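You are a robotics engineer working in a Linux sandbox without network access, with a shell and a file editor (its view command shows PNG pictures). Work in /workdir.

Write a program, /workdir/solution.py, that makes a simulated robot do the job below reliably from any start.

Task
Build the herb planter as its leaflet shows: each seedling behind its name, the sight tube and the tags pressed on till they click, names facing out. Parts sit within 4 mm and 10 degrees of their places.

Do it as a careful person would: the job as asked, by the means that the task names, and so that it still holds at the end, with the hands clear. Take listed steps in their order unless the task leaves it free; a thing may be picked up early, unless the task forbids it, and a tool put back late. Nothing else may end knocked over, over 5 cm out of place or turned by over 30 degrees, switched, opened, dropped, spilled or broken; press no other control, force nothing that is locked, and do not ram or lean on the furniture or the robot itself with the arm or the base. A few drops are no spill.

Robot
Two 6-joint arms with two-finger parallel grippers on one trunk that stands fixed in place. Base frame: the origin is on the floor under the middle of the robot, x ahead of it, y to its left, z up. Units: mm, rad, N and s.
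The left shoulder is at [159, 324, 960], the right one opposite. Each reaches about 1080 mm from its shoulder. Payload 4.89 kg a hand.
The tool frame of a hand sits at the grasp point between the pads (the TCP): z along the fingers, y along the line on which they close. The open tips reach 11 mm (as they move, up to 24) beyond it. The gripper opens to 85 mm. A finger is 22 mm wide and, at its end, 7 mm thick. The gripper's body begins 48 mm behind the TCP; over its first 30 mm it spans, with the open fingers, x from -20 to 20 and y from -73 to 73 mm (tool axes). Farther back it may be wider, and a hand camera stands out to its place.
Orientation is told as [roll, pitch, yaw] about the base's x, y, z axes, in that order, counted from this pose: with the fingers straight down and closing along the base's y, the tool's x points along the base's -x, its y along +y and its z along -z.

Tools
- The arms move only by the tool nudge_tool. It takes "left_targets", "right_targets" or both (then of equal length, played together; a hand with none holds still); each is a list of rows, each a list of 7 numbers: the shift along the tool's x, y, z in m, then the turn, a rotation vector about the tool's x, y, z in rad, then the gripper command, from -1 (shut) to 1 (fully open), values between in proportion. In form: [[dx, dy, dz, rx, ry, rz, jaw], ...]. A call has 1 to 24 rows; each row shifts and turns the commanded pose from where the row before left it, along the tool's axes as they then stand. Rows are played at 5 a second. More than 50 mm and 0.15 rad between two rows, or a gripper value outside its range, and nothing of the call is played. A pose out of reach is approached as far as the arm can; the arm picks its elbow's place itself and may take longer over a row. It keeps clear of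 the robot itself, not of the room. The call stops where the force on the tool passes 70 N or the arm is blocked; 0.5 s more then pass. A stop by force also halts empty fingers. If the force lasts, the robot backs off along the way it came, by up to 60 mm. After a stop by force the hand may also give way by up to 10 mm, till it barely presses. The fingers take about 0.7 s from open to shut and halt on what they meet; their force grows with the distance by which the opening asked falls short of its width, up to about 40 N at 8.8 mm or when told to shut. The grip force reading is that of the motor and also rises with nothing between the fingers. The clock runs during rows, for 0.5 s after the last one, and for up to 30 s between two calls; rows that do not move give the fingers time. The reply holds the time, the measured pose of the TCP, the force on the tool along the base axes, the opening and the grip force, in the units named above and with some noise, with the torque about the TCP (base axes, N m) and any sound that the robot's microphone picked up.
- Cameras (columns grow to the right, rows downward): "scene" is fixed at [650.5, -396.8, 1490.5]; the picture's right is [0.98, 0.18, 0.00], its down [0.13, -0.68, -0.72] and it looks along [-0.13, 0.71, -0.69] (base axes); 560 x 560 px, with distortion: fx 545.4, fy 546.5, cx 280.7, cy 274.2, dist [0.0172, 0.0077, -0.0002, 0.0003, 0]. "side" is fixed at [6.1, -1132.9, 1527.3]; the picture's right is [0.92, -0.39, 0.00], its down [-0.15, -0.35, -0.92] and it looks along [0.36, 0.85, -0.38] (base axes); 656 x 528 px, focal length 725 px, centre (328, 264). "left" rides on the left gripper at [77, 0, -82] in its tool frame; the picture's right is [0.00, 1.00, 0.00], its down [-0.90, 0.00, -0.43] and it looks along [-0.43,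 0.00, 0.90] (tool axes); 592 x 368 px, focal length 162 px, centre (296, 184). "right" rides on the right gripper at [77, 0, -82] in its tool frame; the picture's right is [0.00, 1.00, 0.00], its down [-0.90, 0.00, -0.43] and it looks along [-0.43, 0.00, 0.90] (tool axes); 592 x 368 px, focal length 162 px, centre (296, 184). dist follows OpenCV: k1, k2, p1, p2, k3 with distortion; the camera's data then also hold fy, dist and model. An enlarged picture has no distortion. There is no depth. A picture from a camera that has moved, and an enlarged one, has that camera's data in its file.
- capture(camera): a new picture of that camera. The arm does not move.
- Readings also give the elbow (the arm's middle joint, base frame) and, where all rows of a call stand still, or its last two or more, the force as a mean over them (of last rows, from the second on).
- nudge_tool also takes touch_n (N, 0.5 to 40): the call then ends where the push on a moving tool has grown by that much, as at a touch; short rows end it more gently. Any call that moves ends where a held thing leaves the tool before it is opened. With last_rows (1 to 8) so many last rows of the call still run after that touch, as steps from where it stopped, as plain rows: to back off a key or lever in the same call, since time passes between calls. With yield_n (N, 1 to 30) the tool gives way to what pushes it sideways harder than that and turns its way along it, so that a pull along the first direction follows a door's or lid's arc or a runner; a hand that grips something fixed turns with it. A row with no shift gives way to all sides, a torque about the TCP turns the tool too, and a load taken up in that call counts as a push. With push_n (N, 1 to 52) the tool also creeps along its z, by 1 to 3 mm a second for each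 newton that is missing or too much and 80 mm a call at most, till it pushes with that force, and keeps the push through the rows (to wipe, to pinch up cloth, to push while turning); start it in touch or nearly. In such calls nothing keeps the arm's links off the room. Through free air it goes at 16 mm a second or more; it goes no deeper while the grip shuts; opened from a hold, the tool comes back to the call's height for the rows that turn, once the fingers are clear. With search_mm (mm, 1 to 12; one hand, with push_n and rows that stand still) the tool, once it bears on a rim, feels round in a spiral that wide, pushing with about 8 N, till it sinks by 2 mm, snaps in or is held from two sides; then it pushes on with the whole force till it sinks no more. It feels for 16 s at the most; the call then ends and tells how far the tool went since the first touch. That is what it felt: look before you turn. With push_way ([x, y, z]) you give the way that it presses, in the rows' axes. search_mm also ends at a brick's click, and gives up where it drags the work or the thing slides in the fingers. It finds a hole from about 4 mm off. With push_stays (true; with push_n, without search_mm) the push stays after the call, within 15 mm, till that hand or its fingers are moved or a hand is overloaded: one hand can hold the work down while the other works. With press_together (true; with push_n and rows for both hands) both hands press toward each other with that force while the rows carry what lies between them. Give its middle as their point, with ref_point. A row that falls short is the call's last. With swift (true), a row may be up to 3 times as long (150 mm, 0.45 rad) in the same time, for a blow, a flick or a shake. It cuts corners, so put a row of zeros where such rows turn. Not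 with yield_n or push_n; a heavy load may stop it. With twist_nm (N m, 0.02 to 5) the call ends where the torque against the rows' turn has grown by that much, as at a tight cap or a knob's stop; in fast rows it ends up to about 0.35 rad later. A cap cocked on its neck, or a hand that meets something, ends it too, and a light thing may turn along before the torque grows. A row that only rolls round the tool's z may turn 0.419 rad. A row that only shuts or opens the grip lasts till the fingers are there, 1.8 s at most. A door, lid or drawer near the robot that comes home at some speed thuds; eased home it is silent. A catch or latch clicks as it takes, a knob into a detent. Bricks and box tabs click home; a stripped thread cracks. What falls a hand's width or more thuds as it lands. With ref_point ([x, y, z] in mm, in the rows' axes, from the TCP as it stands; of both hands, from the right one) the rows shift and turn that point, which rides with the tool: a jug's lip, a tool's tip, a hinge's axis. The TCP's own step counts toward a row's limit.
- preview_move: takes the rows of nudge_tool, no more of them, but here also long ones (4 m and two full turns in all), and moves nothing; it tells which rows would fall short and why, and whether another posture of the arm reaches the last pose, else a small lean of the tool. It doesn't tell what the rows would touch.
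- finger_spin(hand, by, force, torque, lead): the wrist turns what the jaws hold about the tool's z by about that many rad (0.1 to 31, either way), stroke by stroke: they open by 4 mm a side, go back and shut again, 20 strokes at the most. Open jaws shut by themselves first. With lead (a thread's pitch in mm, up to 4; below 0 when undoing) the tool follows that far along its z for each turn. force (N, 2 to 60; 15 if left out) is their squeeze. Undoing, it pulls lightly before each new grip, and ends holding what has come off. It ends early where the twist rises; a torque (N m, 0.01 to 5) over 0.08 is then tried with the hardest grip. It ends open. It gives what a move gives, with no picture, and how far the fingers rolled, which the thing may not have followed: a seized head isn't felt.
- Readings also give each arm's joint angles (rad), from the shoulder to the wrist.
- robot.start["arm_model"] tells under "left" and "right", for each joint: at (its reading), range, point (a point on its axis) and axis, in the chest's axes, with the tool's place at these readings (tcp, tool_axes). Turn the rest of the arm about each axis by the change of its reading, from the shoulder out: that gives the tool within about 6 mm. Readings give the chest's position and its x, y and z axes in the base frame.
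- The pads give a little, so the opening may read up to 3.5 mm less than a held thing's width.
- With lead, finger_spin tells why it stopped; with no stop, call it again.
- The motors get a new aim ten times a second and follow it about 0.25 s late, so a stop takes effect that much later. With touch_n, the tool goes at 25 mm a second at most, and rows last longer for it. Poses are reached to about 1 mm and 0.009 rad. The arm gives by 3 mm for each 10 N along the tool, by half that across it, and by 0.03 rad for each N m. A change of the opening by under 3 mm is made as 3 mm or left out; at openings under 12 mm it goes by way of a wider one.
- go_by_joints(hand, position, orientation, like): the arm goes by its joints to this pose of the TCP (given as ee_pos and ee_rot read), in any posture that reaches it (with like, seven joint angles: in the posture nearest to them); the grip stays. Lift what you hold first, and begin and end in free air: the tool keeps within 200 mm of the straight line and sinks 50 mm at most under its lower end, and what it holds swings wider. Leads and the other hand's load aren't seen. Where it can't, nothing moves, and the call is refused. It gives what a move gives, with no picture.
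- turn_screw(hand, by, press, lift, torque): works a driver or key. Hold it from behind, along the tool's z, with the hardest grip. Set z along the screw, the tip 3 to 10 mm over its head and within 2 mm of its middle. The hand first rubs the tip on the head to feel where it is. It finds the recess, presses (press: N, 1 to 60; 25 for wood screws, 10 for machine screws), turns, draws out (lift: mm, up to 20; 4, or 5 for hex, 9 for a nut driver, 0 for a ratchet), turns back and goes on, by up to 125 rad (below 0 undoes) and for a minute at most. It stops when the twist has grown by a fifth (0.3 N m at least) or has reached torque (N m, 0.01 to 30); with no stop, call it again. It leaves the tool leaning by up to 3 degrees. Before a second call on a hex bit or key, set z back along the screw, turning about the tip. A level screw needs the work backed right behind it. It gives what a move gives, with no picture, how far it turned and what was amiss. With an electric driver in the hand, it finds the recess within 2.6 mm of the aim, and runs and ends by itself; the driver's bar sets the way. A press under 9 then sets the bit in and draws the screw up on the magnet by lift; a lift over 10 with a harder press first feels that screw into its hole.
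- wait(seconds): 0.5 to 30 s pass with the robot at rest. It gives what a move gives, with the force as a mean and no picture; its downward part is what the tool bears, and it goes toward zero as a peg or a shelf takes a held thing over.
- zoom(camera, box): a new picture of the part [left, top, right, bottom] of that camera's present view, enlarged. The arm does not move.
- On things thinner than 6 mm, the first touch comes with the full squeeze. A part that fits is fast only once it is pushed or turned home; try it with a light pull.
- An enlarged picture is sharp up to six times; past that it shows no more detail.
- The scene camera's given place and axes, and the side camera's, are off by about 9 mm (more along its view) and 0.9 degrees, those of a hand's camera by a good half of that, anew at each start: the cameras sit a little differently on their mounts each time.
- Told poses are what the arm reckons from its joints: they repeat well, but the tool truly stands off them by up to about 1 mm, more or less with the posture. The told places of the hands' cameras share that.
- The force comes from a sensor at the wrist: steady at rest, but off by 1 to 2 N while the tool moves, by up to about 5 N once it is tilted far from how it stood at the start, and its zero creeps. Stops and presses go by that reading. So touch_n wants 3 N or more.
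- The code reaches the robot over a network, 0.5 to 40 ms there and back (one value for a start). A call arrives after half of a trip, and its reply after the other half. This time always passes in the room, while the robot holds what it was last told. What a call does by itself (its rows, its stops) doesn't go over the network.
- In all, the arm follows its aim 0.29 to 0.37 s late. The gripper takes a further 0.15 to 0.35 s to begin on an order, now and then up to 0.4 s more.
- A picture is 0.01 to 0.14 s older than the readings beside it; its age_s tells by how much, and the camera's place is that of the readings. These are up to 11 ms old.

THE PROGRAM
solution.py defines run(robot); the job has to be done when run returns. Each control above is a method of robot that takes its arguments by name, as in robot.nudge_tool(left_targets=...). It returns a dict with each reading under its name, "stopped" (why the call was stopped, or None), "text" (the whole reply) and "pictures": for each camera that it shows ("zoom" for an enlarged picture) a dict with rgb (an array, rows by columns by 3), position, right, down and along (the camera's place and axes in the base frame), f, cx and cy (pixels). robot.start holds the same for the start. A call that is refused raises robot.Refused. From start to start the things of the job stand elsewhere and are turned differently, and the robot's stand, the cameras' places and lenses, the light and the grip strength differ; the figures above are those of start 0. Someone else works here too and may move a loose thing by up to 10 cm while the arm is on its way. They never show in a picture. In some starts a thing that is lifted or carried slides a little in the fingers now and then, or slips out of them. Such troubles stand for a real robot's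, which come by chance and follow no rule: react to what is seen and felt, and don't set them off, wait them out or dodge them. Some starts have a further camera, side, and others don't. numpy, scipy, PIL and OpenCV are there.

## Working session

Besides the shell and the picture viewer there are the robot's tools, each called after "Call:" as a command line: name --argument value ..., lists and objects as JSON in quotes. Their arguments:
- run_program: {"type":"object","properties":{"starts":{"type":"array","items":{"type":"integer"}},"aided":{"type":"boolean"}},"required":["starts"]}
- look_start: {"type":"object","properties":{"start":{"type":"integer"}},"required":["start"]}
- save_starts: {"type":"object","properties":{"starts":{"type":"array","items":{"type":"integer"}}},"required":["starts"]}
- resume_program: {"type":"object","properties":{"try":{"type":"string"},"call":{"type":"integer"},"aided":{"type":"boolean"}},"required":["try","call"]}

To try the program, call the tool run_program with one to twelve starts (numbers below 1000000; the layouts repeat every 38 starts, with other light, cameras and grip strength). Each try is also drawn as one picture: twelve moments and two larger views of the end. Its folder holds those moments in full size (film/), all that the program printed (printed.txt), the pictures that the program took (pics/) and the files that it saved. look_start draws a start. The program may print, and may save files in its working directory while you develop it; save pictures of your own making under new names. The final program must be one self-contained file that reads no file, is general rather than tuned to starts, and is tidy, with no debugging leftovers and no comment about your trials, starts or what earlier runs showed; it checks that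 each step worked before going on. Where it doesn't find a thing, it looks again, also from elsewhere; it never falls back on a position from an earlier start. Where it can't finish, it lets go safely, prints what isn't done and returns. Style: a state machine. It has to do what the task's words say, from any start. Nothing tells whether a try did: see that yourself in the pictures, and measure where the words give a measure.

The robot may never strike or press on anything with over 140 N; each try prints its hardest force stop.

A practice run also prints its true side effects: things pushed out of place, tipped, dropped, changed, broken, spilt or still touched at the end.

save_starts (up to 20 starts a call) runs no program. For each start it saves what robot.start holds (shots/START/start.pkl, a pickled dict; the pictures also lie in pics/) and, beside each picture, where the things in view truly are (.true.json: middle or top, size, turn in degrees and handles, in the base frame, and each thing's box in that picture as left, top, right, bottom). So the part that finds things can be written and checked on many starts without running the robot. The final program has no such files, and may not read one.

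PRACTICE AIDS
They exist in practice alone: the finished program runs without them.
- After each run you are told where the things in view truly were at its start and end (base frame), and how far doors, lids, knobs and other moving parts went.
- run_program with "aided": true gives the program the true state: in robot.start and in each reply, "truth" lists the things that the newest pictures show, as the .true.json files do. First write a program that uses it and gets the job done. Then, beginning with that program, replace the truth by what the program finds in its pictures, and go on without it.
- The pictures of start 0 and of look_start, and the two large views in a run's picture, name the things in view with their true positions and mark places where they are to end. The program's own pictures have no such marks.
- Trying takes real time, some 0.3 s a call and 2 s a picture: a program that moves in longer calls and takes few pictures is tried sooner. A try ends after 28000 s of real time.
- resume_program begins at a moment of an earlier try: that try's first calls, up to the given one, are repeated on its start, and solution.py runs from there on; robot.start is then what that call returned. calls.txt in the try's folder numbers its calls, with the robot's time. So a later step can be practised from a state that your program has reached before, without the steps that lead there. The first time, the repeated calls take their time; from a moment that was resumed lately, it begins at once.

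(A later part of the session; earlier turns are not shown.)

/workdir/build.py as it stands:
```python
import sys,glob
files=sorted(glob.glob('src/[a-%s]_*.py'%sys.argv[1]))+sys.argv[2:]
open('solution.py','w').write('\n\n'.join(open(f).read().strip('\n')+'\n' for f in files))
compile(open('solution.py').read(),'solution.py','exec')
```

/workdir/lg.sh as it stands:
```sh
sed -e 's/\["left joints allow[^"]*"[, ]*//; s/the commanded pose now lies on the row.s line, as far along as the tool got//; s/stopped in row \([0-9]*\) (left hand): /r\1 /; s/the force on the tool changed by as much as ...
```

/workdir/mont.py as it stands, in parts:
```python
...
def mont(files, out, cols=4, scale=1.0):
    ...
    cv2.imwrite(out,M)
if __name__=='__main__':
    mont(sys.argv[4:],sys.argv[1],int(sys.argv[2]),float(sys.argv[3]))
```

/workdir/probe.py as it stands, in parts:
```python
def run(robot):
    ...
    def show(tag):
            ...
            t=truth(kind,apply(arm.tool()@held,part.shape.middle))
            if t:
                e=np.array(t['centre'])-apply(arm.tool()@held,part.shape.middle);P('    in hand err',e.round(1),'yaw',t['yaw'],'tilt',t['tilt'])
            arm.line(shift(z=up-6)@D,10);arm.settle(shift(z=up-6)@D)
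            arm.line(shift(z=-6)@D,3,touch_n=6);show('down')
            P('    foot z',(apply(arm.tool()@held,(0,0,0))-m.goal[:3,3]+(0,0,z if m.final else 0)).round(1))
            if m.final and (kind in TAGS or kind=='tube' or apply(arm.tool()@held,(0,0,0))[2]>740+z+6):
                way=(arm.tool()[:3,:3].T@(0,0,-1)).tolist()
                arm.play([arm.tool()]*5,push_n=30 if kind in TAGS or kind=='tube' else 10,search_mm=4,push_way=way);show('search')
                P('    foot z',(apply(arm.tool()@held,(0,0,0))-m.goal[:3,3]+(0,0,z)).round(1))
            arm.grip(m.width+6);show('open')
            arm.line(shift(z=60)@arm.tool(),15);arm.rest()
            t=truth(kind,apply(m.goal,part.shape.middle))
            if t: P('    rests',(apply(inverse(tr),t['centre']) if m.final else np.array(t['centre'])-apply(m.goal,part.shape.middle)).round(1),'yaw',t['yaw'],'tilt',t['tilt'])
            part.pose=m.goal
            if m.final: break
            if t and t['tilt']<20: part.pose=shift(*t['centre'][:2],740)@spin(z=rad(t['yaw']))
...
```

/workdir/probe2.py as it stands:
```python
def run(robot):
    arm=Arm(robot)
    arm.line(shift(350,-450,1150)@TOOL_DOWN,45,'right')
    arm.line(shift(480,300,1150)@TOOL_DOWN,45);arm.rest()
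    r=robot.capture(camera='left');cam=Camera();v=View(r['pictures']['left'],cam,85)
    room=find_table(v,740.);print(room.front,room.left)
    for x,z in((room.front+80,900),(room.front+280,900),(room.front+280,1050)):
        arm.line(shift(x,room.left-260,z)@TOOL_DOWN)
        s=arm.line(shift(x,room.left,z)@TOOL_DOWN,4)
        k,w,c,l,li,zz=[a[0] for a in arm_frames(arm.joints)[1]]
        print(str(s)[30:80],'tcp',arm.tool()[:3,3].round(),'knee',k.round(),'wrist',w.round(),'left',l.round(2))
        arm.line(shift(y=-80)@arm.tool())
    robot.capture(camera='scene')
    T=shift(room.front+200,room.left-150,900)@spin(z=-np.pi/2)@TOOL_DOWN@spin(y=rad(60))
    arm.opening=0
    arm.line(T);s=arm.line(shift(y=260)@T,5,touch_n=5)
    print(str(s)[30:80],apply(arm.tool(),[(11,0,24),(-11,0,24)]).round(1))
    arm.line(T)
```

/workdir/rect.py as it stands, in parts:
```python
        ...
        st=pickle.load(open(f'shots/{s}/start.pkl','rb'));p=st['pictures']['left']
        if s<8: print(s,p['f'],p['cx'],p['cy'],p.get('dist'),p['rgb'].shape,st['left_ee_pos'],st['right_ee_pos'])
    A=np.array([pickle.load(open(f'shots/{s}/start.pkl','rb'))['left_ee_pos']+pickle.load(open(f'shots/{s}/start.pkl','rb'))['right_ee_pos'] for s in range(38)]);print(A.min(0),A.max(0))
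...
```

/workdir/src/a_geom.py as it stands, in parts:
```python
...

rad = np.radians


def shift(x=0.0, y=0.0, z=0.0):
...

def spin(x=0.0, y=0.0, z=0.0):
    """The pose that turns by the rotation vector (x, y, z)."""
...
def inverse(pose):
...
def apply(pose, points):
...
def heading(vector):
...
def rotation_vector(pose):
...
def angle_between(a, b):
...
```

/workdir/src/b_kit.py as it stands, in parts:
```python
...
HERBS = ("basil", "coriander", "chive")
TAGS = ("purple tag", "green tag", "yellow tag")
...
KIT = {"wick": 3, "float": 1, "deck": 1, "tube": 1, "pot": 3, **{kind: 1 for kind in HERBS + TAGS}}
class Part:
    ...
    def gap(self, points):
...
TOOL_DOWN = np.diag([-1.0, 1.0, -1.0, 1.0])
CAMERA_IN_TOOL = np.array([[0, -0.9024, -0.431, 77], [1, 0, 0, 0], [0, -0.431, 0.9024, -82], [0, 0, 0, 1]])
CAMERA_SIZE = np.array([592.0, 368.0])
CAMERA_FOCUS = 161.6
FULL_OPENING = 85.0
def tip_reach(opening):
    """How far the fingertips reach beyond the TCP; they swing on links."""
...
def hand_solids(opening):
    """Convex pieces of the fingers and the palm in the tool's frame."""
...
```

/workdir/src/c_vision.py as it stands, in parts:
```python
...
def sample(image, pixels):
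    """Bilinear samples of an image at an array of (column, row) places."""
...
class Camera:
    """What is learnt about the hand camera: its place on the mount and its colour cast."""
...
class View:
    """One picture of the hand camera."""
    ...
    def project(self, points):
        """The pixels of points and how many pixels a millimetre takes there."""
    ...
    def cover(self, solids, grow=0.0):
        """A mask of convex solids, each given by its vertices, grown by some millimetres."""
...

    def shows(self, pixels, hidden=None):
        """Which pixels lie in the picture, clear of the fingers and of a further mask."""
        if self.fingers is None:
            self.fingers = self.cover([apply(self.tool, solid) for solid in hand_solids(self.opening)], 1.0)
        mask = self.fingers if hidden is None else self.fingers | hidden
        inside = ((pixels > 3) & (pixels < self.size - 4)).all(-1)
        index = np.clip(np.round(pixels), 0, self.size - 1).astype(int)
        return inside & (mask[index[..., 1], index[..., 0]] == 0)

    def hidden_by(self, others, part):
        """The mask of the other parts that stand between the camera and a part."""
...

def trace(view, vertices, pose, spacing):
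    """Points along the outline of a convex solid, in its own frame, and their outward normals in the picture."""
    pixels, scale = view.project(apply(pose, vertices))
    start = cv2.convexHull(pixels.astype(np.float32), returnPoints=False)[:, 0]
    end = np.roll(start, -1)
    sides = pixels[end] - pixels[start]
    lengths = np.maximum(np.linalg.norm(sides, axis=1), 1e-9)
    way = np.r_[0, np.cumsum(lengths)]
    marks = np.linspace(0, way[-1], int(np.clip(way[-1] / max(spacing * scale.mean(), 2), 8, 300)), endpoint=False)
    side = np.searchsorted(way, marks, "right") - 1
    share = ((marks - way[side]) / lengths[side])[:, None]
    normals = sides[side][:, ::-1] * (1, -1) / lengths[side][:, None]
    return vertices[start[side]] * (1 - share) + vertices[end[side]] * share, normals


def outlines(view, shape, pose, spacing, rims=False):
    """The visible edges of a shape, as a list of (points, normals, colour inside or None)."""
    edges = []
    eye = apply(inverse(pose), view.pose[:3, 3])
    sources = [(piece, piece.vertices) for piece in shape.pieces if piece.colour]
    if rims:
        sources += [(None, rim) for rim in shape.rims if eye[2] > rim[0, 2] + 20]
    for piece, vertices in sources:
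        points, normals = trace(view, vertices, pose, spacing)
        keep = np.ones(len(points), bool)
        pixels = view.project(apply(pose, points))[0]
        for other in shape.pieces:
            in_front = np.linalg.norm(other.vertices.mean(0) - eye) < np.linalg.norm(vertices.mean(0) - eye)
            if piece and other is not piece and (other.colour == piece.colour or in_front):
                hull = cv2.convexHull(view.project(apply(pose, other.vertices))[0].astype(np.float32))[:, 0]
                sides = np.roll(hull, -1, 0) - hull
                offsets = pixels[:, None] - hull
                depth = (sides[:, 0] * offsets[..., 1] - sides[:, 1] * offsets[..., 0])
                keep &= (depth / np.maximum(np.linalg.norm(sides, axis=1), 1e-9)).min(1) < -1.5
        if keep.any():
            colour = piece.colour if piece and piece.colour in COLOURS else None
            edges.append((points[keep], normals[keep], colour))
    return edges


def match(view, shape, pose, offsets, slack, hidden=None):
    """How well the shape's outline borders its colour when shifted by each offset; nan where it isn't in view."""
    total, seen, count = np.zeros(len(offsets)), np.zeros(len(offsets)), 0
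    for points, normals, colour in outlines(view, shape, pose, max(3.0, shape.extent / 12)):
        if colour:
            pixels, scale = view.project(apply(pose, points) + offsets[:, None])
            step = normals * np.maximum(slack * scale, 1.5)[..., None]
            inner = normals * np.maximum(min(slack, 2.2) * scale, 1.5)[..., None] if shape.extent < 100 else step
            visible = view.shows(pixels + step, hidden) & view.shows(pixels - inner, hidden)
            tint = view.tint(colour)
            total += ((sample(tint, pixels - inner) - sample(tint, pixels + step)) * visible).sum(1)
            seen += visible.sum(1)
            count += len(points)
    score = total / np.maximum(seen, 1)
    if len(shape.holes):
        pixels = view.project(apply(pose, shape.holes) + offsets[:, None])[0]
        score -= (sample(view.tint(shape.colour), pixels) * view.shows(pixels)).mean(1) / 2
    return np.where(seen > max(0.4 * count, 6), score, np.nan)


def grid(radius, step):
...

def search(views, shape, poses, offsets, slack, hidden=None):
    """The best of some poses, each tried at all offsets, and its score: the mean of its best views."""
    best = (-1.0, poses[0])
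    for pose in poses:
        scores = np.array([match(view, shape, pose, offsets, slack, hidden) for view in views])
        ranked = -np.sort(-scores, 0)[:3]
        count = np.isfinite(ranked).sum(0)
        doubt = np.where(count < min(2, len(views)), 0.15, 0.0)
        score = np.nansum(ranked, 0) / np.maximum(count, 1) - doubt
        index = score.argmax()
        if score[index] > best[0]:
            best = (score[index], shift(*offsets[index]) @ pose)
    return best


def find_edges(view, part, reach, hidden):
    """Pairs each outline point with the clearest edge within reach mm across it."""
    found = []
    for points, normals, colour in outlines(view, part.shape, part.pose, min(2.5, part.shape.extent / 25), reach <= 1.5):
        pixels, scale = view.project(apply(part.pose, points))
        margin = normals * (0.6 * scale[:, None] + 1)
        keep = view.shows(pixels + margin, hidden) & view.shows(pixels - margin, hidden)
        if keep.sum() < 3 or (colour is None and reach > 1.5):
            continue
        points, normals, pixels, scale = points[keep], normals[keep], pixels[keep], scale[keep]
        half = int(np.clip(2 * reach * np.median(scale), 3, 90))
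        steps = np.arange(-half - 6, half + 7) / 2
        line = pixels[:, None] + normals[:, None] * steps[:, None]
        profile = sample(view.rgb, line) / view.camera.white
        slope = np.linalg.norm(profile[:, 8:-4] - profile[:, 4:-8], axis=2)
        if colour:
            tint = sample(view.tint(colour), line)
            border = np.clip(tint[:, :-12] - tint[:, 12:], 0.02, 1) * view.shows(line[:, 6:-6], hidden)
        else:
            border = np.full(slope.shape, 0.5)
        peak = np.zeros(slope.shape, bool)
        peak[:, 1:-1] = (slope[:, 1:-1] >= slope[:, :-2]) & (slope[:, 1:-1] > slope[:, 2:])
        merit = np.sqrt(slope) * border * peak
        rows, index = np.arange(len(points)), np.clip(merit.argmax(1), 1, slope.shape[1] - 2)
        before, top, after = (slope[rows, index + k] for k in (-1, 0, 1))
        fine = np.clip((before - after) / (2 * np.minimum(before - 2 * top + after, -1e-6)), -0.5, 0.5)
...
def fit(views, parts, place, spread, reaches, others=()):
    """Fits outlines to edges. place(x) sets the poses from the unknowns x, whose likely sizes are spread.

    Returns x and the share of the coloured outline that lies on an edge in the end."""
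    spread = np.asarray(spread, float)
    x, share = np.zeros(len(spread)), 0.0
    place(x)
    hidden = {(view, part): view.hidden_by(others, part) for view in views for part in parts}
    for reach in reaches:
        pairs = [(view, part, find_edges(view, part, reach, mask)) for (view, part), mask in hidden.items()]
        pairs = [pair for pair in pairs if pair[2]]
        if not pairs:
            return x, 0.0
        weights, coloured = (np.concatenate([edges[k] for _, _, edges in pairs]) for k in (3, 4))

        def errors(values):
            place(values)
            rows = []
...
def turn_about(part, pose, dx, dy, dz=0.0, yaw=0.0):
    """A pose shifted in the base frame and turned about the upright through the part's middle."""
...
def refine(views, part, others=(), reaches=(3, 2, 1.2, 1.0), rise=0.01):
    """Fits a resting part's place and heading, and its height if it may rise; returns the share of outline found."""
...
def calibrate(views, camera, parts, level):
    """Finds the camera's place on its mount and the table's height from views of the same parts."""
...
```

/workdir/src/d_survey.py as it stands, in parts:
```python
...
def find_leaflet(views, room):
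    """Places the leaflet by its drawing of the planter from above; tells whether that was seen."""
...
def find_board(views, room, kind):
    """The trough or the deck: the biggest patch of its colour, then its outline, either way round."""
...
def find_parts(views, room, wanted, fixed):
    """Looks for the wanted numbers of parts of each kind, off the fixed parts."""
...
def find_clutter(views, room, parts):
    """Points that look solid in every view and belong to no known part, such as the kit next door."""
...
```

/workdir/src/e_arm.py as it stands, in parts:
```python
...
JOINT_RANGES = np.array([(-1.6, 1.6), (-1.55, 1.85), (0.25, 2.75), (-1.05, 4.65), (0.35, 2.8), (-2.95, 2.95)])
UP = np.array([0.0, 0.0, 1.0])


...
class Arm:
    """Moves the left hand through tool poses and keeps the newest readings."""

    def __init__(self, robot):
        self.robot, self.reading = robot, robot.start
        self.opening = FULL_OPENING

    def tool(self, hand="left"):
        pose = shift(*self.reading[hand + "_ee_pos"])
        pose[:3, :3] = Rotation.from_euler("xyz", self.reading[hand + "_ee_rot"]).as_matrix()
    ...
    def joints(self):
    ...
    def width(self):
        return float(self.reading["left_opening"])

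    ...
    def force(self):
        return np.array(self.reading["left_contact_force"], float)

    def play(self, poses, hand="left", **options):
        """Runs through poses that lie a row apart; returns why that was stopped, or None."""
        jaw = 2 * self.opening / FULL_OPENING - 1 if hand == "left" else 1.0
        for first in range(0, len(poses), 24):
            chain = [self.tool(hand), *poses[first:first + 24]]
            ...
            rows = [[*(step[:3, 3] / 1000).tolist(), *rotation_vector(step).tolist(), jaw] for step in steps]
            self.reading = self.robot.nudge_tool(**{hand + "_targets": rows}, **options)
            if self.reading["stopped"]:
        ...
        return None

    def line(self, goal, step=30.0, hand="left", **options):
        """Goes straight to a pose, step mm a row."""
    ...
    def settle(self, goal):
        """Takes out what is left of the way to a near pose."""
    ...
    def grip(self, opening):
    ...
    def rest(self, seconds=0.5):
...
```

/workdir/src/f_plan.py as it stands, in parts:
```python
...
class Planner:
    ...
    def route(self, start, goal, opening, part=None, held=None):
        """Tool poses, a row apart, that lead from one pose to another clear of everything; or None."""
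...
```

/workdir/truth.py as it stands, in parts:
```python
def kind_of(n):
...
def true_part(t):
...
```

```bash
cd /workdir && python3 - <<'EOF'
s=open('/workdir/src/c_vision.py').read()
a=s.index('    def shows(');b=s.index('def trace(')
s=s[:a]+'''    def shows(self, pixels):
        """Which pixels lie in the picture, clear of the fingers."""
        if self.fingers is None:
            self.fingers = self.cover([apply(self.tool, solid) for solid in hand_solids(self.opening)], 1.0)
        inside = ((pixels > 3) & (pixels < self.size - 4)).all(-1)
        index = np.clip(np.round(pixels), 0, self.size - 1).astype(int)
        return inside & (self.fingers[index[..., 1], index[..., 0]] == 0)

    def sees(self, points, others):
        """Which points have none of the other parts between them and the camera."""
        toward = self.pose[:3, 3] - points
        toward /= np.linalg.norm(toward, axis=1, keepdims=True)
        rays = (points[:, None] + np.arange(4, 170, 4.0)[:, None] * toward[:, None]).reshape(-1, 3)
        hit = np.zeros(len(rays), bool)
        for other in others:
            near = ((rays - other.middle) ** 2).sum(1) < (other.shape.extent + 2) ** 2
            if near.any():
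                hit[near] |= other.gap(rays[near]) < 1.2
        return ~hit.reshape(len(points), -1).any(1)


'''+s[b:]
s=s.replace('def outlines(view, shape, pose, spacing, rims=False):','def outlines(view, shape, pose, spacing, rims=False, others=()):')
s=s.replace('''        if keep.any():
            colour =''','''        if len(others) and keep.any():
            keep[keep] = view.sees(apply(pose, points[keep]), others)
        if keep.any():
            colour =''')
s=s.replace('def match(view, shape, pose, offsets, slack, hidden=None):','def match(view, shape, pose, offsets, slack, others=()):')
s=s.replace('in outlines(view, shape, pose, max(3.0, shape.extent / 12)):','in outlines(view, shape, pose, max(3.0, shape.extent / 12), False, others):')
s=s.replace('view.shows(pixels + step, hidden) & view.shows(pixels - inner, hidden)','view.shows(pixels + step) & view.shows(pixels - inner)')
s=s.replace('def search(views, shape, poses, offsets, slack, hidden=None):','def search(views, shape, poses, offsets, slack, others=()):')
s=s.replace('match(view, shape, pose, offsets, slack, hidden) for','match(view, shape, pose, offsets, slack, others) for')
s=s.replace('def find_edges(view, part, reach, hidden):','def find_edges(view, part, reach, others):')
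s=s.replace('''    for points, normals, colour in outlines(view, part.shape, part.pose, min(2.5, part.shape.extent / 25), reach <= 1.5):''',
'''    spacing, others = min(2.5, part.shape.extent / 25), [other for other in others if other is not part]
    for points, normals, colour in outlines(view, part.shape, part.pose, spacing, reach <= 1.5, others):''')
s=s.replace('view.shows(pixels + margin, hidden) & view.shows(pixels - margin, hidden)','view.shows(pixels + margin) & view.shows(pixels - margin)')
s=s.replace('view.shows(line[:, 6:-6], hidden)','view.shows(line[:, 6:-6])')
s=s.replace('''    hidden = {(view, part): view.hidden_by(others, part) for view in views for part in parts}
''','')
s=s.replace('find_edges(view, part, reach, mask)) for (view, part), mask in hidden.items()]','find_edges(view, part, reach, others)) for view in views for part in parts]')
s=s.replace('''    if len(shape.holes):''','''    if len(shape.holes) and not len(others):''')
s+='''

def track(views, part, others, radius=8, turn=10, rise=0.01):
    """Finds a part again close to where it is thought to be; tells whether it is there."""
    others = [other for other in others if other is not part]
    turns = [0] if part.shape.round and part.upright else rad(np.linspace(-turn, turn, 5))
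    poses = [turn_about(part, part.pose, 0, 0, 0, a) for a in turns]
    found = Part(part.kind, None)
    found.score, found.pose = search(views, part.shape, poses, grid(radius, max(radius / 8, 1)), 2.0, others)
    share = refine(views, found, others, rise=rise) if found.score > 0.2 else 0.0
    if share > 0.35:
        part.pose = found.pose
    part.score = share
    return share > 0.35


def in_hand(view, part, held, others):
    """Where a part sits in the fingers, as its pose in the tool's frame; None if that isn't seen.

    It was last known at held, and may have slid down or swung about the closing line since."""
    tool = view.tool
    others = [other for other in others if other is not part]
    pivot = tool @ shift(z=tip_reach(view.opening) - 8)
    swings = [pivot @ spin(y=rad(a)) @ inverse(pivot) @ tool @ held for a in (0, -5, 5, -11, 11, -18, 18)]
    slides = np.outer(np.arange(-4.0, 17), -UP)
    tried = [search([view], part.shape, [pose], slides, 2.0, others) for pose in swings]
    best = int(np.argmax([score - 0.03 * ((k + 1) // 2) for k, (score, _) in enumerate(tried)]))
    found, start = Part(part.kind, None), tried[best][1]

    def place(x):
        found.pose = shift(z=x[0]) @ pivot @ shift(x[1], x[2]) @ spin(*x[3:]) @ inverse(pivot) @ start

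    share = fit([view], [found], place, (1.5, 0.25, 0.7, 0.002, 0.02, 0.002), (2.5, 1.5, 1.2, 1.0), others)[1]
    part.score = share
    return inverse(tool) @ found.pose if share > 0.35 else None


def lettering(view, tag):
    """Which face of a tag the camera sees, -1 or 1 along its y, and how much of it is white print."""
    eye = apply(inverse(tag.pose), view.pose[:3, 3])
    face = np.sign(eye[1])
    x, z = np.meshgrid(np.arange(-18, 18, 0.3), np.arange(18, 30, 0.3))
    pixels = view.project(apply(tag.pose, np.stack([x, np.full(x.shape, 2.3 * face), z], -1)))[0]
    weakest = (sample(view.rgb, pixels) / view.camera.white).min(-1).astype(np.float32) + 0.05
    ground = cv2.morphologyEx(weakest, cv2.MORPH_OPEN, np.ones((13, 13)))
    seen = view.shows(pixels)
    if seen.mean() < 0.5 or abs(eye[1]) < 0.25 * np.linalg.norm(eye):
        return face, None
    return face, float((weakest / ground > 1.3)[seen].mean())
'''
open('/workdir/src/c_vision.py','w').write(s)
s=open('/workdir/src/e_arm.py').read()
s=s.replace('UP = np.array([0.0, 0.0, 1.0])\n','')
open('/workdir/src/e_arm.py','w').write(s)
s=open('/workdir/src/a_geom.py').read()
s=s.replace('rad = np.radians\n','rad = np.radians\nUP = np.array([0.0, 0.0, 1.0])\n')
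open('/workdir/src/a_geom.py','w').write(s)
EOF
cat > src/g_job.py <<'EOF'
# ------------------------------------------------------------------- the job

TABLE_HEIGHT = 740.0
PARKED = shift(350, -450, 1150) @ TOOL_DOWN
OVERVIEWS = [shift(480, 300, 1150), shift(560, 220, 1200), shift(420, 160, 1220)]
WIDE_BOX = [127, 0, 465, 210]       # the part of the hand's picture that lies clear of the fingers
CLICKING = TAGS + ("tube",)
HOVER = 75.0
MOST_SETBACKS = 7


class Setback(Exception):
    """A step didn't go as it should."""


class Job:
    """The state machine. Each state is a method that returns the next one."""

    def __init__(self, robot):
        self.robot, self.arm, self.camera = robot, Arm(robot), Camera()
        self.room = self.planner = self.trough = None
        self.parts = []         # every part whose place is known
        self.seated = []        # the parts in the planter, one for each step done
        self.move = None        # the move under way
        self.held = None        # the pose of its part in the tool's frame
        self.setbacks = 0

    def run(self):
        state = self.park
        while state:
            try:
                state = state()
            except (Setback, self.robot.Refused) as reason:
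                self.report(f"setback in {state.__name__}: {reason}")
                self.setbacks += 1
                state = self.recover if self.setbacks <= MOST_SETBACKS else self.give_up

    def report(self, text):
        print(f"{self.arm.reading['time']:.0f} s: {text}")

    # --- what is known

    @property
    def step(self):
        return STEPS[len(self.seated)]

    @property
    def loose(self):
        return [part for part in self.parts if part is not self.trough and part not in self.seated]

    @property
    def missing(self):
        return {kind: count - sum(part.kind == kind for part in self.parts) for kind, count in KIT.items()}

    @property
    def guide(self):
        """The part that takes the present step's part, and the seat in its frame."""
        kind, seat, _ = self.step
        index = {"tube": 4, "pot": 4, **{herb: 6 + k for k, herb in enumerate(HERBS)}}.get(kind)
        return (self.trough, seat) if index is None else (self.seated[index], inverse(STEPS[index][1]) @ seat)

    def planter_moved(self, guide, before):
        """Carries the rest of the planter along with one of its parts."""
        for part in [self.trough, *self.seated]:
            if part is not guide:
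                part.pose = guide.pose @ inverse(before) @ part.pose

    # --- looking and moving

    def picture(self, box=None):
        self.arm.rest()
        if box is None:
            return View(self.robot.capture(camera="left")["pictures"]["left"], self.camera, self.arm.width)
        return View(self.robot.zoom(camera="left", box=box)["pictures"]["zoom"], self.camera, self.arm.width)

    def close_up(self, points, margin):
        """An enlarged picture of some points and so many mm round them."""
        local = apply(inverse(self.arm.tool() @ CAMERA_IN_TOOL @ self.camera.mount), np.atleast_2d(points))
        scale = CAMERA_FOCUS / np.maximum(local[:, 2:], 20)
        pixels = local[:, :2] * scale + CAMERA_SIZE / 2
        low, high = (np.clip(edge, 0, CAMERA_SIZE) for edge in
                     ((pixels - margin * scale).min(0), (pixels + margin * scale).max(0)))
        half = CAMERA_SIZE / 2 * np.clip(((high - low) / CAMERA_SIZE).max(), 0.18, 0.95)
        middle = np.clip((low + high) / 2, half, CAMERA_SIZE - half)
        return self.picture([int(round(value)) for value in (*(middle - half), *(middle + half))])

    def travel(self, goal):
        """Goes to a tool pose along a clear way."""
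        part = self.move.part if self.held is not None else None
        poses = self.planner.route(self.arm.tool(), goal, self.arm.opening or self.arm.width, part, self.held)
        if poses is None:
            raise Setback("no clear way")
        stopped = self.arm.play(poses)
        if stopped:
            raise Setback(stopped)
        self.arm.settle(goal)

    def lower(self, goal, force, step=4.0):
        """Goes straight to a pose unless it touches something; tells whether it did."""
        return self.arm.line(goal, step, touch_n=force) is not None

    def rise(self, height, step=15.0):
        self.arm.line(shift(z=height) @ self.arm.tool(), step)

    def view_from(self, x, y, height, yaw=0.0, tilt=0.0):
        self.travel(shift(x, y, self.room.level + height) @ spin(z=yaw) @ TOOL_DOWN @ spin(y=tilt))
        return self.picture(WIDE_BOX)

    def sweep(self, yaw=0.0):
        """Pictures that cover the kit's part of the table."""
        spots = [(205, 200), (205, 410), (205, 620), (385, 620), (385, 410), (385, 200)]
        return [self.view_from(self.room.front + x, self.room.left - y, 250, yaw) for x, y in spots]

    # --- states: getting to know the place

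    def park(self):
        if self.arm.line(PARKED, 45, "right"):
            raise Setback("the right arm can't get out of the way")
        return self.find_table

    def find_table(self):
        for pose in OVERVIEWS:
            self.arm.line(pose @ TOOL_DOWN, 45)
            self.overview = self.picture()
            self.room = find_table(self.overview, TABLE_HEIGHT)
            if self.room:
                self.planner = Planner(self.room, self.parts)
                return self.survey
        raise Setback("the table isn't in sight")

    def survey(self):
        views = self.sweep(0.25 * (self.setbacks % 3 - 1) if self.setbacks else 0.0)
        trough, deck = (find_board(views, self.room, kind) for kind in ("trough", "deck"))
        if not (trough and deck):
            raise Setback("the trough or the deck isn't in sight")
        x, y = (trough.middle + deck.middle)[:2] / 2
        y = min(y, self.room.left - 290)
        around = [self.view_from(x, y, 175, yaw) for yaw in (2.2, 0.75, -0.75, -2.2)]
        around.append(self.view_from(x - 20, y, 190, 0, -0.5))
        level, share = calibrate(around + views, self.camera, [trough, deck], self.room.level)
        room = find_table(self.overview, level)
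        if share < 0.45 or not room or not find_leaflet([self.overview, *views], room):
            raise Setback("the pictures don't agree")
        self.room = self.planner.room = room
        self.trough = trough
        self.parts[:] = [trough, deck]
        self.parts += find_parts(views, room, self.missing, self.parts)
        room.clutter = find_clutter(views + around, room, self.parts)
        self.report(f"found {len(self.parts)} parts")
        return self.search if any(self.missing.values()) else self.choose

    def search(self):
        """Looks the table over again for the parts that aren't where they were."""
        self.arm.grip(FULL_OPENING)
        for yaw in (0.0, 0.6, -0.6):
            views = self.sweep(yaw)
            self.find_planter(views)
            fixed = [self.trough, *self.seated]
            self.parts[:] = fixed + [part for part in self.loose if track(views, part, self.parts, 4, 4)]
            if self.missing["deck"]:
                self.parts += filter(None, [find_board(views, self.room, "deck")])
            self.parts += find_parts(views, self.room, self.missing, self.parts)
            if any(part.kind == self.step[0] for part in self.loose):
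                return self.choose
        raise Setback(f"no {self.step[0]} in sight")

    def find_planter(self, views):
        before = self.trough.pose
        if not track(views, self.trough, self.seated, 8, 3):
            turns = [turn_about(self.trough, before, 0, 0, 0, rad(a)) for a in range(-30, 31, 3)]
            self.trough.pose = search(views, self.trough.shape, turns, grid(120, 5), 5.0)[1]
            self.planter_moved(self.trough, before)
            before = self.trough.pose
            if not track(views, self.trough, self.seated, 8, 3):
                raise Setback("the planter isn't in sight")
        self.planter_moved(self.trough, before)

    # --- states: one move

    def plan(self, parts):
        seat = self.trough.pose @ self.step[1]
        moves = [self.planner.move(part, seat, self.arm.joints[5]) for part in parts]
        self.move = max(filter(None, moves), key=lambda move: move.merit + 20 * move.final, default=None)
        if self.move is None:
            raise Setback(f"no way to take the {self.step[0]}")

    def choose(self):
        if len(self.seated) == len(STEPS):
            return self.finish
        parts = [part for part in self.loose if part.kind == self.step[0]]
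        if not parts:
            return self.search
        self.plan(parts)
        return self.approach

    def approach(self):
        """Hovers over the part and makes sure that it lies as planned."""
        part = self.move.part
        self.arm.opening = self.move.opening
        self.travel(shift(z=HOVER) @ part.pose @ self.move.grasp)
        before = part.pose
        view = self.close_up(apply(part.pose, part.shape.solid), 22)
        if not track([view], part, self.parts):
            self.parts.remove(part)
            raise Setback(f"the {part.kind} isn't where it was")
        if self.faces_away(view, part) or np.abs(apply(part.pose, part.shape.solid) - apply(before, part.shape.solid)).max() > 4:
            self.plan([part])
            return self.approach
        return self.grasp

    def faces_away(self, view, part):
        """Turns a standing tag's frame round if its name is on the other face than was thought."""
        if part.kind in TAGS and part.upright:
            face, print_share = lettering(view, part)
            if print_share is not None and (print_share > 0.04) != (face < 0):
                part.pose = part.pose @ spin(z=np.pi)
                return True
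        return False

    def grasp(self):
        arm, move, part = self.arm, self.move, self.move.part
        grasp = part.pose @ move.grasp
        if self.lower(shift(z=3) @ grasp, 5, 8):
            raise Setback("the fingers met something on their way down")
        if not track([self.close_up(apply(part.pose, part.shape.solid), 10)], part, self.parts, 3, 4):
            raise Setback(f"the {part.kind} isn't between the fingers")
        arm.settle(part.pose @ move.grasp)
        arm.grip(self.squeeze)
        if abs(arm.width - move.width) > 5:
            raise Setback(f"the fingers closed to {arm.width:.0f} mm")
        held = inverse(arm.tool()) @ part.pose
        self.held = shift(y=-apply(held, part.shape.middle)[1]) @ held
        self.rise(HOVER)
        if not self.check_hold():
            raise Setback(f"the {part.kind} didn't come along")
        return self.carry

    @property
    def squeeze(self):
        """The opening to ask for: felt must keep its hole round."""
        return self.move.width - 2.5 if self.move.part.kind == "wick" else 0.0

    def check_hold(self):
        """Looks how the part sits in the fingers; tells whether it was seen there."""
        part = self.move.part
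        if abs(self.arm.width - self.move.width) > 5:
            raise Setback(f"the {part.kind} slipped out")
        view = self.close_up(apply(self.arm.tool() @ self.held, part.shape.solid), 12)
        held = in_hand(view, part, self.held, self.parts)
        self.held = self.held if held is None else held
        part.pose = self.arm.tool() @ self.held
        return held is not None

    def tool_for(self, goal):
        """The tool's pose that puts the held part at a goal."""
        if self.move.part.shape.round and goal[2, 2] > 0.9:
            goal = goal @ spin(z=heading(self.move.grasp[:3, 1]) - heading(inverse(self.held)[:3, 1]))
        return goal @ inverse(self.held)

    def carry(self):
        move = self.move
        lead = self.step[2] - self.step[1][2, 3] if move.final else 0.0
        self.travel(shift(z=lead + 28) @ self.tool_for(move.goal))
        self.check_hold()
        return self.aim if move.final else self.set_down

    def set_down(self):
        move = self.move
        goal = self.tool_for(move.goal)
        self.arm.settle(shift(z=12) @ goal)
        if not self.lower(shift(z=-8) @ goal, 3, 2):
            raise Setback("the table wasn't felt")
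        self.let_go()
        move.part.pose = move.goal
        return self.choose

    def let_go(self):
        self.arm.grip(self.move.width + 7)
        self.held = None
        self.rise(HOVER)

    def aim(self):
        """Measures the seat from close above it."""
        move = self.move
        guide, seat = self.guide
        before = guide.pose
        view = self.close_up(apply(guide.pose @ seat, (0, 0, self.step[2] - self.step[1][2, 3])), 65)
        if not track([view], guide, self.parts, 6, 2):
            raise Setback("the planter isn't where it was")
        self.planter_moved(guide, before)
        move.goal = guide.pose @ inverse(before) @ move.goal
        return self.insert

    def sunk(self):
        """How far the held part's foot stands over its seat."""
        return (self.arm.tool() @ self.held)[2, 3] - self.move.goal[2, 3]

    def insert(self):
        arm, move = self.arm, self.move
        goal = self.tool_for(move.goal)
        lead = self.step[2] - self.step[1][2, 3]
        arm.line(shift(z=lead + 5) @ goal, 10)
        arm.settle(shift(z=lead + 5) @ goal)
        self.lower(shift(z=-5) @ goal, 4, 2.5)
        if self.sunk() > 3 or move.part.kind in CLICKING:
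            way = (-UP @ arm.tool()[:3, :3]).tolist()
            arm.play([arm.tool()] * 3, push_n=30 if move.part.kind in CLICKING else 10, search_mm=3, push_way=way)
        return self.release

    def release(self):
        move, part = self.move, self.move.part
        self.let_go()
        part.pose = move.goal
        view = self.close_up(apply(part.pose, part.shape.solid), 25)
        track([view], part, self.parts, 3, 2, 3)
        part.pose = move.goal
        self.seated.append(part)
        self.report(f"{part.kind} is in place")
        self.setbacks = 0
        return self.choose

    # --- states: setbacks and the end

    def recover(self):
        if self.trough is None:
            return self.survey if self.room else self.find_table
        if self.held is None or self.arm.width < 3:
            self.held = None
            self.arm.grip(self.move.opening if self.move else FULL_OPENING)
            self.rise(max(0, self.room.level + 150 - self.arm.tool()[2, 3]))
            return self.search
        return self.give_up

    def finish(self):
        self.rise(80)
        self.report("the planter is built")

    def give_up(self):
        self.report("not done: " + ", ".join(kind for kind, _, _ in STEPS[len(self.seated):]))


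def run(robot):
    Job(robot).run()
EOF
cat > dev.py <<'EOF'
import pickle, time, traceback
LOG=None
def P(*a): print(*a,file=LOG,flush=True)
class Spy:
    """records everything that the robot returns"""
    def __init__(s,robot): s.r=robot;s.start=robot.start;s.Refused=robot.Refused;s.truth=[];s.n=0;s.pics=0;s.job=None;s.meta=[]
    def __getattr__(s,name):
        f=getattr(s.r,name)
        def call(**kw):
            r=f(**kw);s.n+=1
            if name in('capture','zoom'):
                s.truth=r.get('truth') or [];p=list(r['pictures'].values())[-1] if name=='capture' else r['pictures']['zoom'];j=s.job
                cv2.imwrite('p%03d.png'%s.pics,p['rgb'][...,::-1])
                s.meta.append(dict(pic={k:v for k,v in p.items() if k!='rgb'},width=j.arm.width,truth=s.truth,call=s.n,state=j.now,mount=j.camera.mount,white=j.camera.white,
                    parts=[(q.kind,q.pose) for q in j.parts],held=j.held,tool=j.arm.tool(),room=j.room and (j.room.front,j.room.left,j.room.level,j.room.leaflet),
                    part=j.parts.index(j.move.part) if j.move and j.move.part in j.parts else None,seated=[j.parts.index(q) for q in j.seated]))
                s.pics+=1
            elif name=='nudge_tool':
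                ex=[l for l in r['text'].split('\n') if l.startswith(('heard','the left','the right'))]
                if r['stopped'] or ex or 'push_n' in kw:
                    st=(r['stopped'] or '').replace('the force on the tool changed by as much as was asked','TOUCH').split(': ',1)[-1].split('; the comm')[0]
                    j=s.job;z=''
                    if j.held is not None and j.move.goal is not None:
                        T=shift(*r['left_ee_pos']);T[:3,:3]=Rotation.from_euler('xyz',r['left_ee_rot']).as_matrix()
                        z='off %s'%((T@TOOL_DOWN@j.held)[:3,3]-j.move.goal[:3,3]).round(1)
                    P('     #%d'%s.n,{k:v for k,v in kw.items() if k in('touch_n','push_n','search_mm')},st,ex,z,'F',r['left_contact_force'],'w',r['left_opening'])
            return r
        return call
def err(spy,part):
    c=[true_part(t) for t in spy.truth if kind_of(t['name'])==part.kind]
    if not c: return 'no truth'
    q=min(c,key=lambda q:np.linalg.norm(q.middle-part.middle));s='err %s'%(part.middle-q.middle).round(1)
    if not part.shape.round or not part.upright: s+=' a%.1f'%np.degrees(angle_between(part.pose[:3,0 if part.upright else 2],q.pose[:3,0 if part.upright else 2]))
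    return s
_track,_in_hand,_lettering=track,in_hand,lettering
def track(views,part,others,*a,**k):
    b=part.middle;ok=_track(views,part,others,*a,**k)
    if len(views)==1 or not ok: P('     p%d track'%(SPY.pics-1),part.kind,'%.2f'%part.score,'moved',(part.middle-b).round(1),err(SPY,part))
    return ok
def in_hand(view,part,held,others):
    h=_in_hand(view,part,held,others)
    if h is None: P('     p%d in_hand NONE %.2f'%(SPY.pics-1,part.score),err(SPY,Part(part.kind,view.tool@held)))
    else: P('     p%d in_hand %.2f d'%(SPY.pics-1,part.score),(apply(h,part.shape.middle)-apply(held,part.shape.middle)).round(1),np.degrees(rotation_vector(h@inverse(held))).round(1),'y%.1f w%.1f'%(apply(h,part.shape.middle)[1],view.opening),err(SPY,Part(part.kind,view.tool@h)))
    return h
def lettering(view,tag):
    r=_lettering(view,tag);P('     lettering',r);return r
class DevJob(Job):
    now='start'
    def report(s,text): P('** %.0f s'%s.arm.reading['time'],text)
    def plan(s,parts):
        Job.plan(s,parts);m=s.move;G=m.part.pose@m.grasp;D=m.goal@m.grasp
        P('  plan #%d'%SPY.n,m.part.kind,m.part.middle[:2].round(),'final' if m.final else 'stage','tilt %.0f>%.0f open %.0f merit %.1f'%(np.degrees(np.arccos(min(1,-G[2,2]))),np.degrees(np.arccos(min(1,-D[2,2]))),m.opening,m.merit))
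def _wrap(name):
    f=getattr(Job,name)
    def g(s,*a):
        s.now=name;r=f(s,*a)
        if name=='survey':
            P('  room',s.room.front,s.room.left,'%.1f'%s.room.level,s.room.leaflet[:2,3],'mount',s.camera.mount[:3,3].round(1),(100*rotation_vector(s.camera.mount)).round(2),'missing',[k for k,v in s.missing.items() if v])
        return r
    g.__name__=name;setattr(DevJob,name,g)
for _n in 'survey search approach grasp carry aim insert set_down release recover finish'.split(): _wrap(_n)
def run(robot):
    global LOG,SPY
    LOG=open('log.txt','w');SPY=Spy(robot);job=SPY.job=DevJob(SPY);t0=time.time()
    try: job.run()
    except Exception: P(traceback.format_exc());print('CRASH')
    pickle.dump(SPY.meta,open('meta.pkl','wb'))
    print('done',len(job.seated),'real %.0f cpu %.0f'%(time.time()-t0,time.process_time()))
EOF
python3 build.py g truth.py dev.py
```

```text
(no output)
```

Call:
run_program --starts '[7]' --aided true

```text
start 7: the program ran to its end; ended at 143 s after 94 calls; force stops 0; side effects: hp wick1 is still touched; picture: runs/010_start7/film.png
truly, at the start (base frame, mm): planter trough middle [673.0, 305.0, 772.0], turned -88.0 degrees; planter deck middle [569.0, 295.0, 751.0], turned -90.0 degrees; felt wick middle [485.0, 356.0, 753.0], turned 10.0 degrees; herb pot middle [615.0, 516.0, 765.0], turned 107.0 degrees; basil seedling middle [644.0, 62.0, 791.0], turned 169.0 degrees; felt wick middle [763.0, 289.0, 753.0], turned 100.0 degrees; herb pot middle [459.0, 487.0, 765.0], turned 175.0 degrees; coriander seedling middle [708.0, 103.0, 791.0], turned -75.0 degrees; felt wick middle [467.0, 403.0, 753.0], turned -53.0 degrees; herb pot middle [451.0, 571.0, 765.0], turned 85.0 degrees;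 chive seedling middle [614.0, -23.0, 791.0], turned -81.0 degrees; water float middle [636.0, 585.0, 783.0], turned -22.0 degrees; purple name tag middle [489.0, 120.0, 748.0], turned 99.0 degrees; green name tag middle [549.0, 120.0, 757.0], turned -72.0 degrees; yellow name tag middle [472.0, 257.0, 748.0], turned -151.0 degrees; sight tube middle [526.0, 499.0, 763.0], turned -102.0 degrees
truly, at the end (base frame, mm): planter trough middle [673.0, 305.0, 772.0], turned -88.0 degrees; planter deck middle [569.0, 295.0, 751.0], turned -90.0 degrees; felt wick middle [485.0, 356.0, 753.0], turned 10.0 degrees; herb pot middle [615.0, 516.0, 765.0], turned 107.0 degrees; basil seedling middle [644.0, 62.0, 791.0], turned 169.0 degrees; felt wick middle [683.0, 397.0, 810.0], turned 102.0 degrees; herb pot middle [459.0, 487.0, 765.0], turned 175.0 degrees; coriander seedling middle [708.0, 103.0, 791.0], turned -75.0 degrees; felt wick middle [467.0, 403.0, 753.0], turned -53.0 degrees; herb pot middle [451.0, 571.0, 765.0], turned 85.0 degrees; chive seedling middle [614.0, -23.0, 791.0], turned -81.0 degrees; water float middle [636.0, 585.0, 783.0], turned -22.0 degrees; purple name tag middle [489.0, 120.0, 748.0], turned 99.0 degrees; green name tag middle [549.0, 120.0, 757.0], turned -72.0 degrees; yellow name tag middle [472.0, 257.0, 748.0], turned -151.0 degrees; sight tube middle [526.0, 499.0, 763.0], turned -102.0 degrees
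done 0 real 170 cpu 29
```

```bash
cd /workdir && cat runs/010_start7/log.txt | cut -c1-200; cat > show.py <<'EOF'
# python3 show.py RUN i j k ... [cols=3] [scale=1] [raw]: pictures with the known parts drawn
import glob,pickle,sys
for f in sorted(glob.glob('src/[a-g]_*.py')): exec(open(f).read())
exec(open('truth.py').read())
from mont import mont
def load(d):
    return pickle.load(open(d+'/meta.pkl','rb'))
def view_of(d,M,i,cam=None):
    m=M[i]
    if cam is None: cam=Camera();cam.mount=m['mount'];cam.white=m['white']
    return View({**m['pic'],'rgb':cv2.imread(d+'/p%03d.png'%i)[...,::-1]},cam,m['width'])
def parts_of(m):
    ps=[Part(k,T) for k,T in m['parts']]
    if m['held'] is not None and m['part'] is not None: ps[m['part']].pose=m['tool']@m['held']
    return ps
def draw(view,parts,text='',sp=1.5):
    im=np.ascontiguousarray(view.rgb[...,::-1].astype(np.uint8))
    for p in parts:
        if apply(inverse(view.pose),p.middle)[2]<20: continue
        for pts,n,c in outlines(view,p.shape,p.pose,sp,True,[q for q in parts if q is not p]):
            px=view.project(apply(p.pose,pts))[0]
            for u in px[view.shows(px)]: im[int(round(u[1])),int(round(u[0]))]=(255,0,255)
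    cv2.putText(im,text,(4,16),0,.55,(255,255,0),1)
    return im
if __name__=='__main__':
    d=glob.glob('runs/'+sys.argv[1]+'*')[0] if not sys.argv[1].count('_') else 'runs/'+sys.argv[1].replace('_','_start');M=load(d);o=dict(a.split('=') for a in sys.argv[2:] if '=' in a)
    ims=[]
    for i in [int(a) for a in sys.argv[2:] if a.isdigit()]:
        ps=parts_of(M[i])
        if 'raw' in sys.argv: ps=[]
        ims.append(draw(view_of(d,M,i),ps,'%d %s'%(i,M[i]['state'])))
    mont(ims,'v/a.png',int(o.get('cols',3)),float(o.get('scale',1)))
EOF
python3 show.py 010 7 9 12 13 14 15 16
```

```text
** 88 s found 16 parts
  room 395.0 632.0 739.7 [795. 287.] mount [1.2 3.4 3.8] [-0.31 -0.44  0.04] missing []
  plan #70 wick [763. 289.] final tilt 0>0 open 44 merit 8.0
     p12 track wick 0.89 moved [-0.2  0.3  0. ] err [-0.1  0.1 -0.8]
     p13 track wick 0.44 moved [ 3.1 -0.6  0. ] err [ 3.  -0.5 -0.8]
     p14 in_hand 0.53 d [-0.   0.1  3.2] [-0.  -0.1  0. ] y0.1 w19.9 err [ 2.8  0.2 -4.7]
     p15 in_hand 0.64 d [-0.   0.   0.4] [ 0. -0.  0.] y0.1 w19.9 err [ 3.6  0.3 -5.1]
     p16 track trough 0.00 moved [0. 0. 0.] err [ 0.7 -0.9 -0.3] a0.1
** 143 s setback in aim: the planter isn't where it was
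** 143 s not done: wick, wick, wick, float, deck, tube, pot, pot, pot, basil, coriander, chive, purple tag, green tag, yellow tag
```

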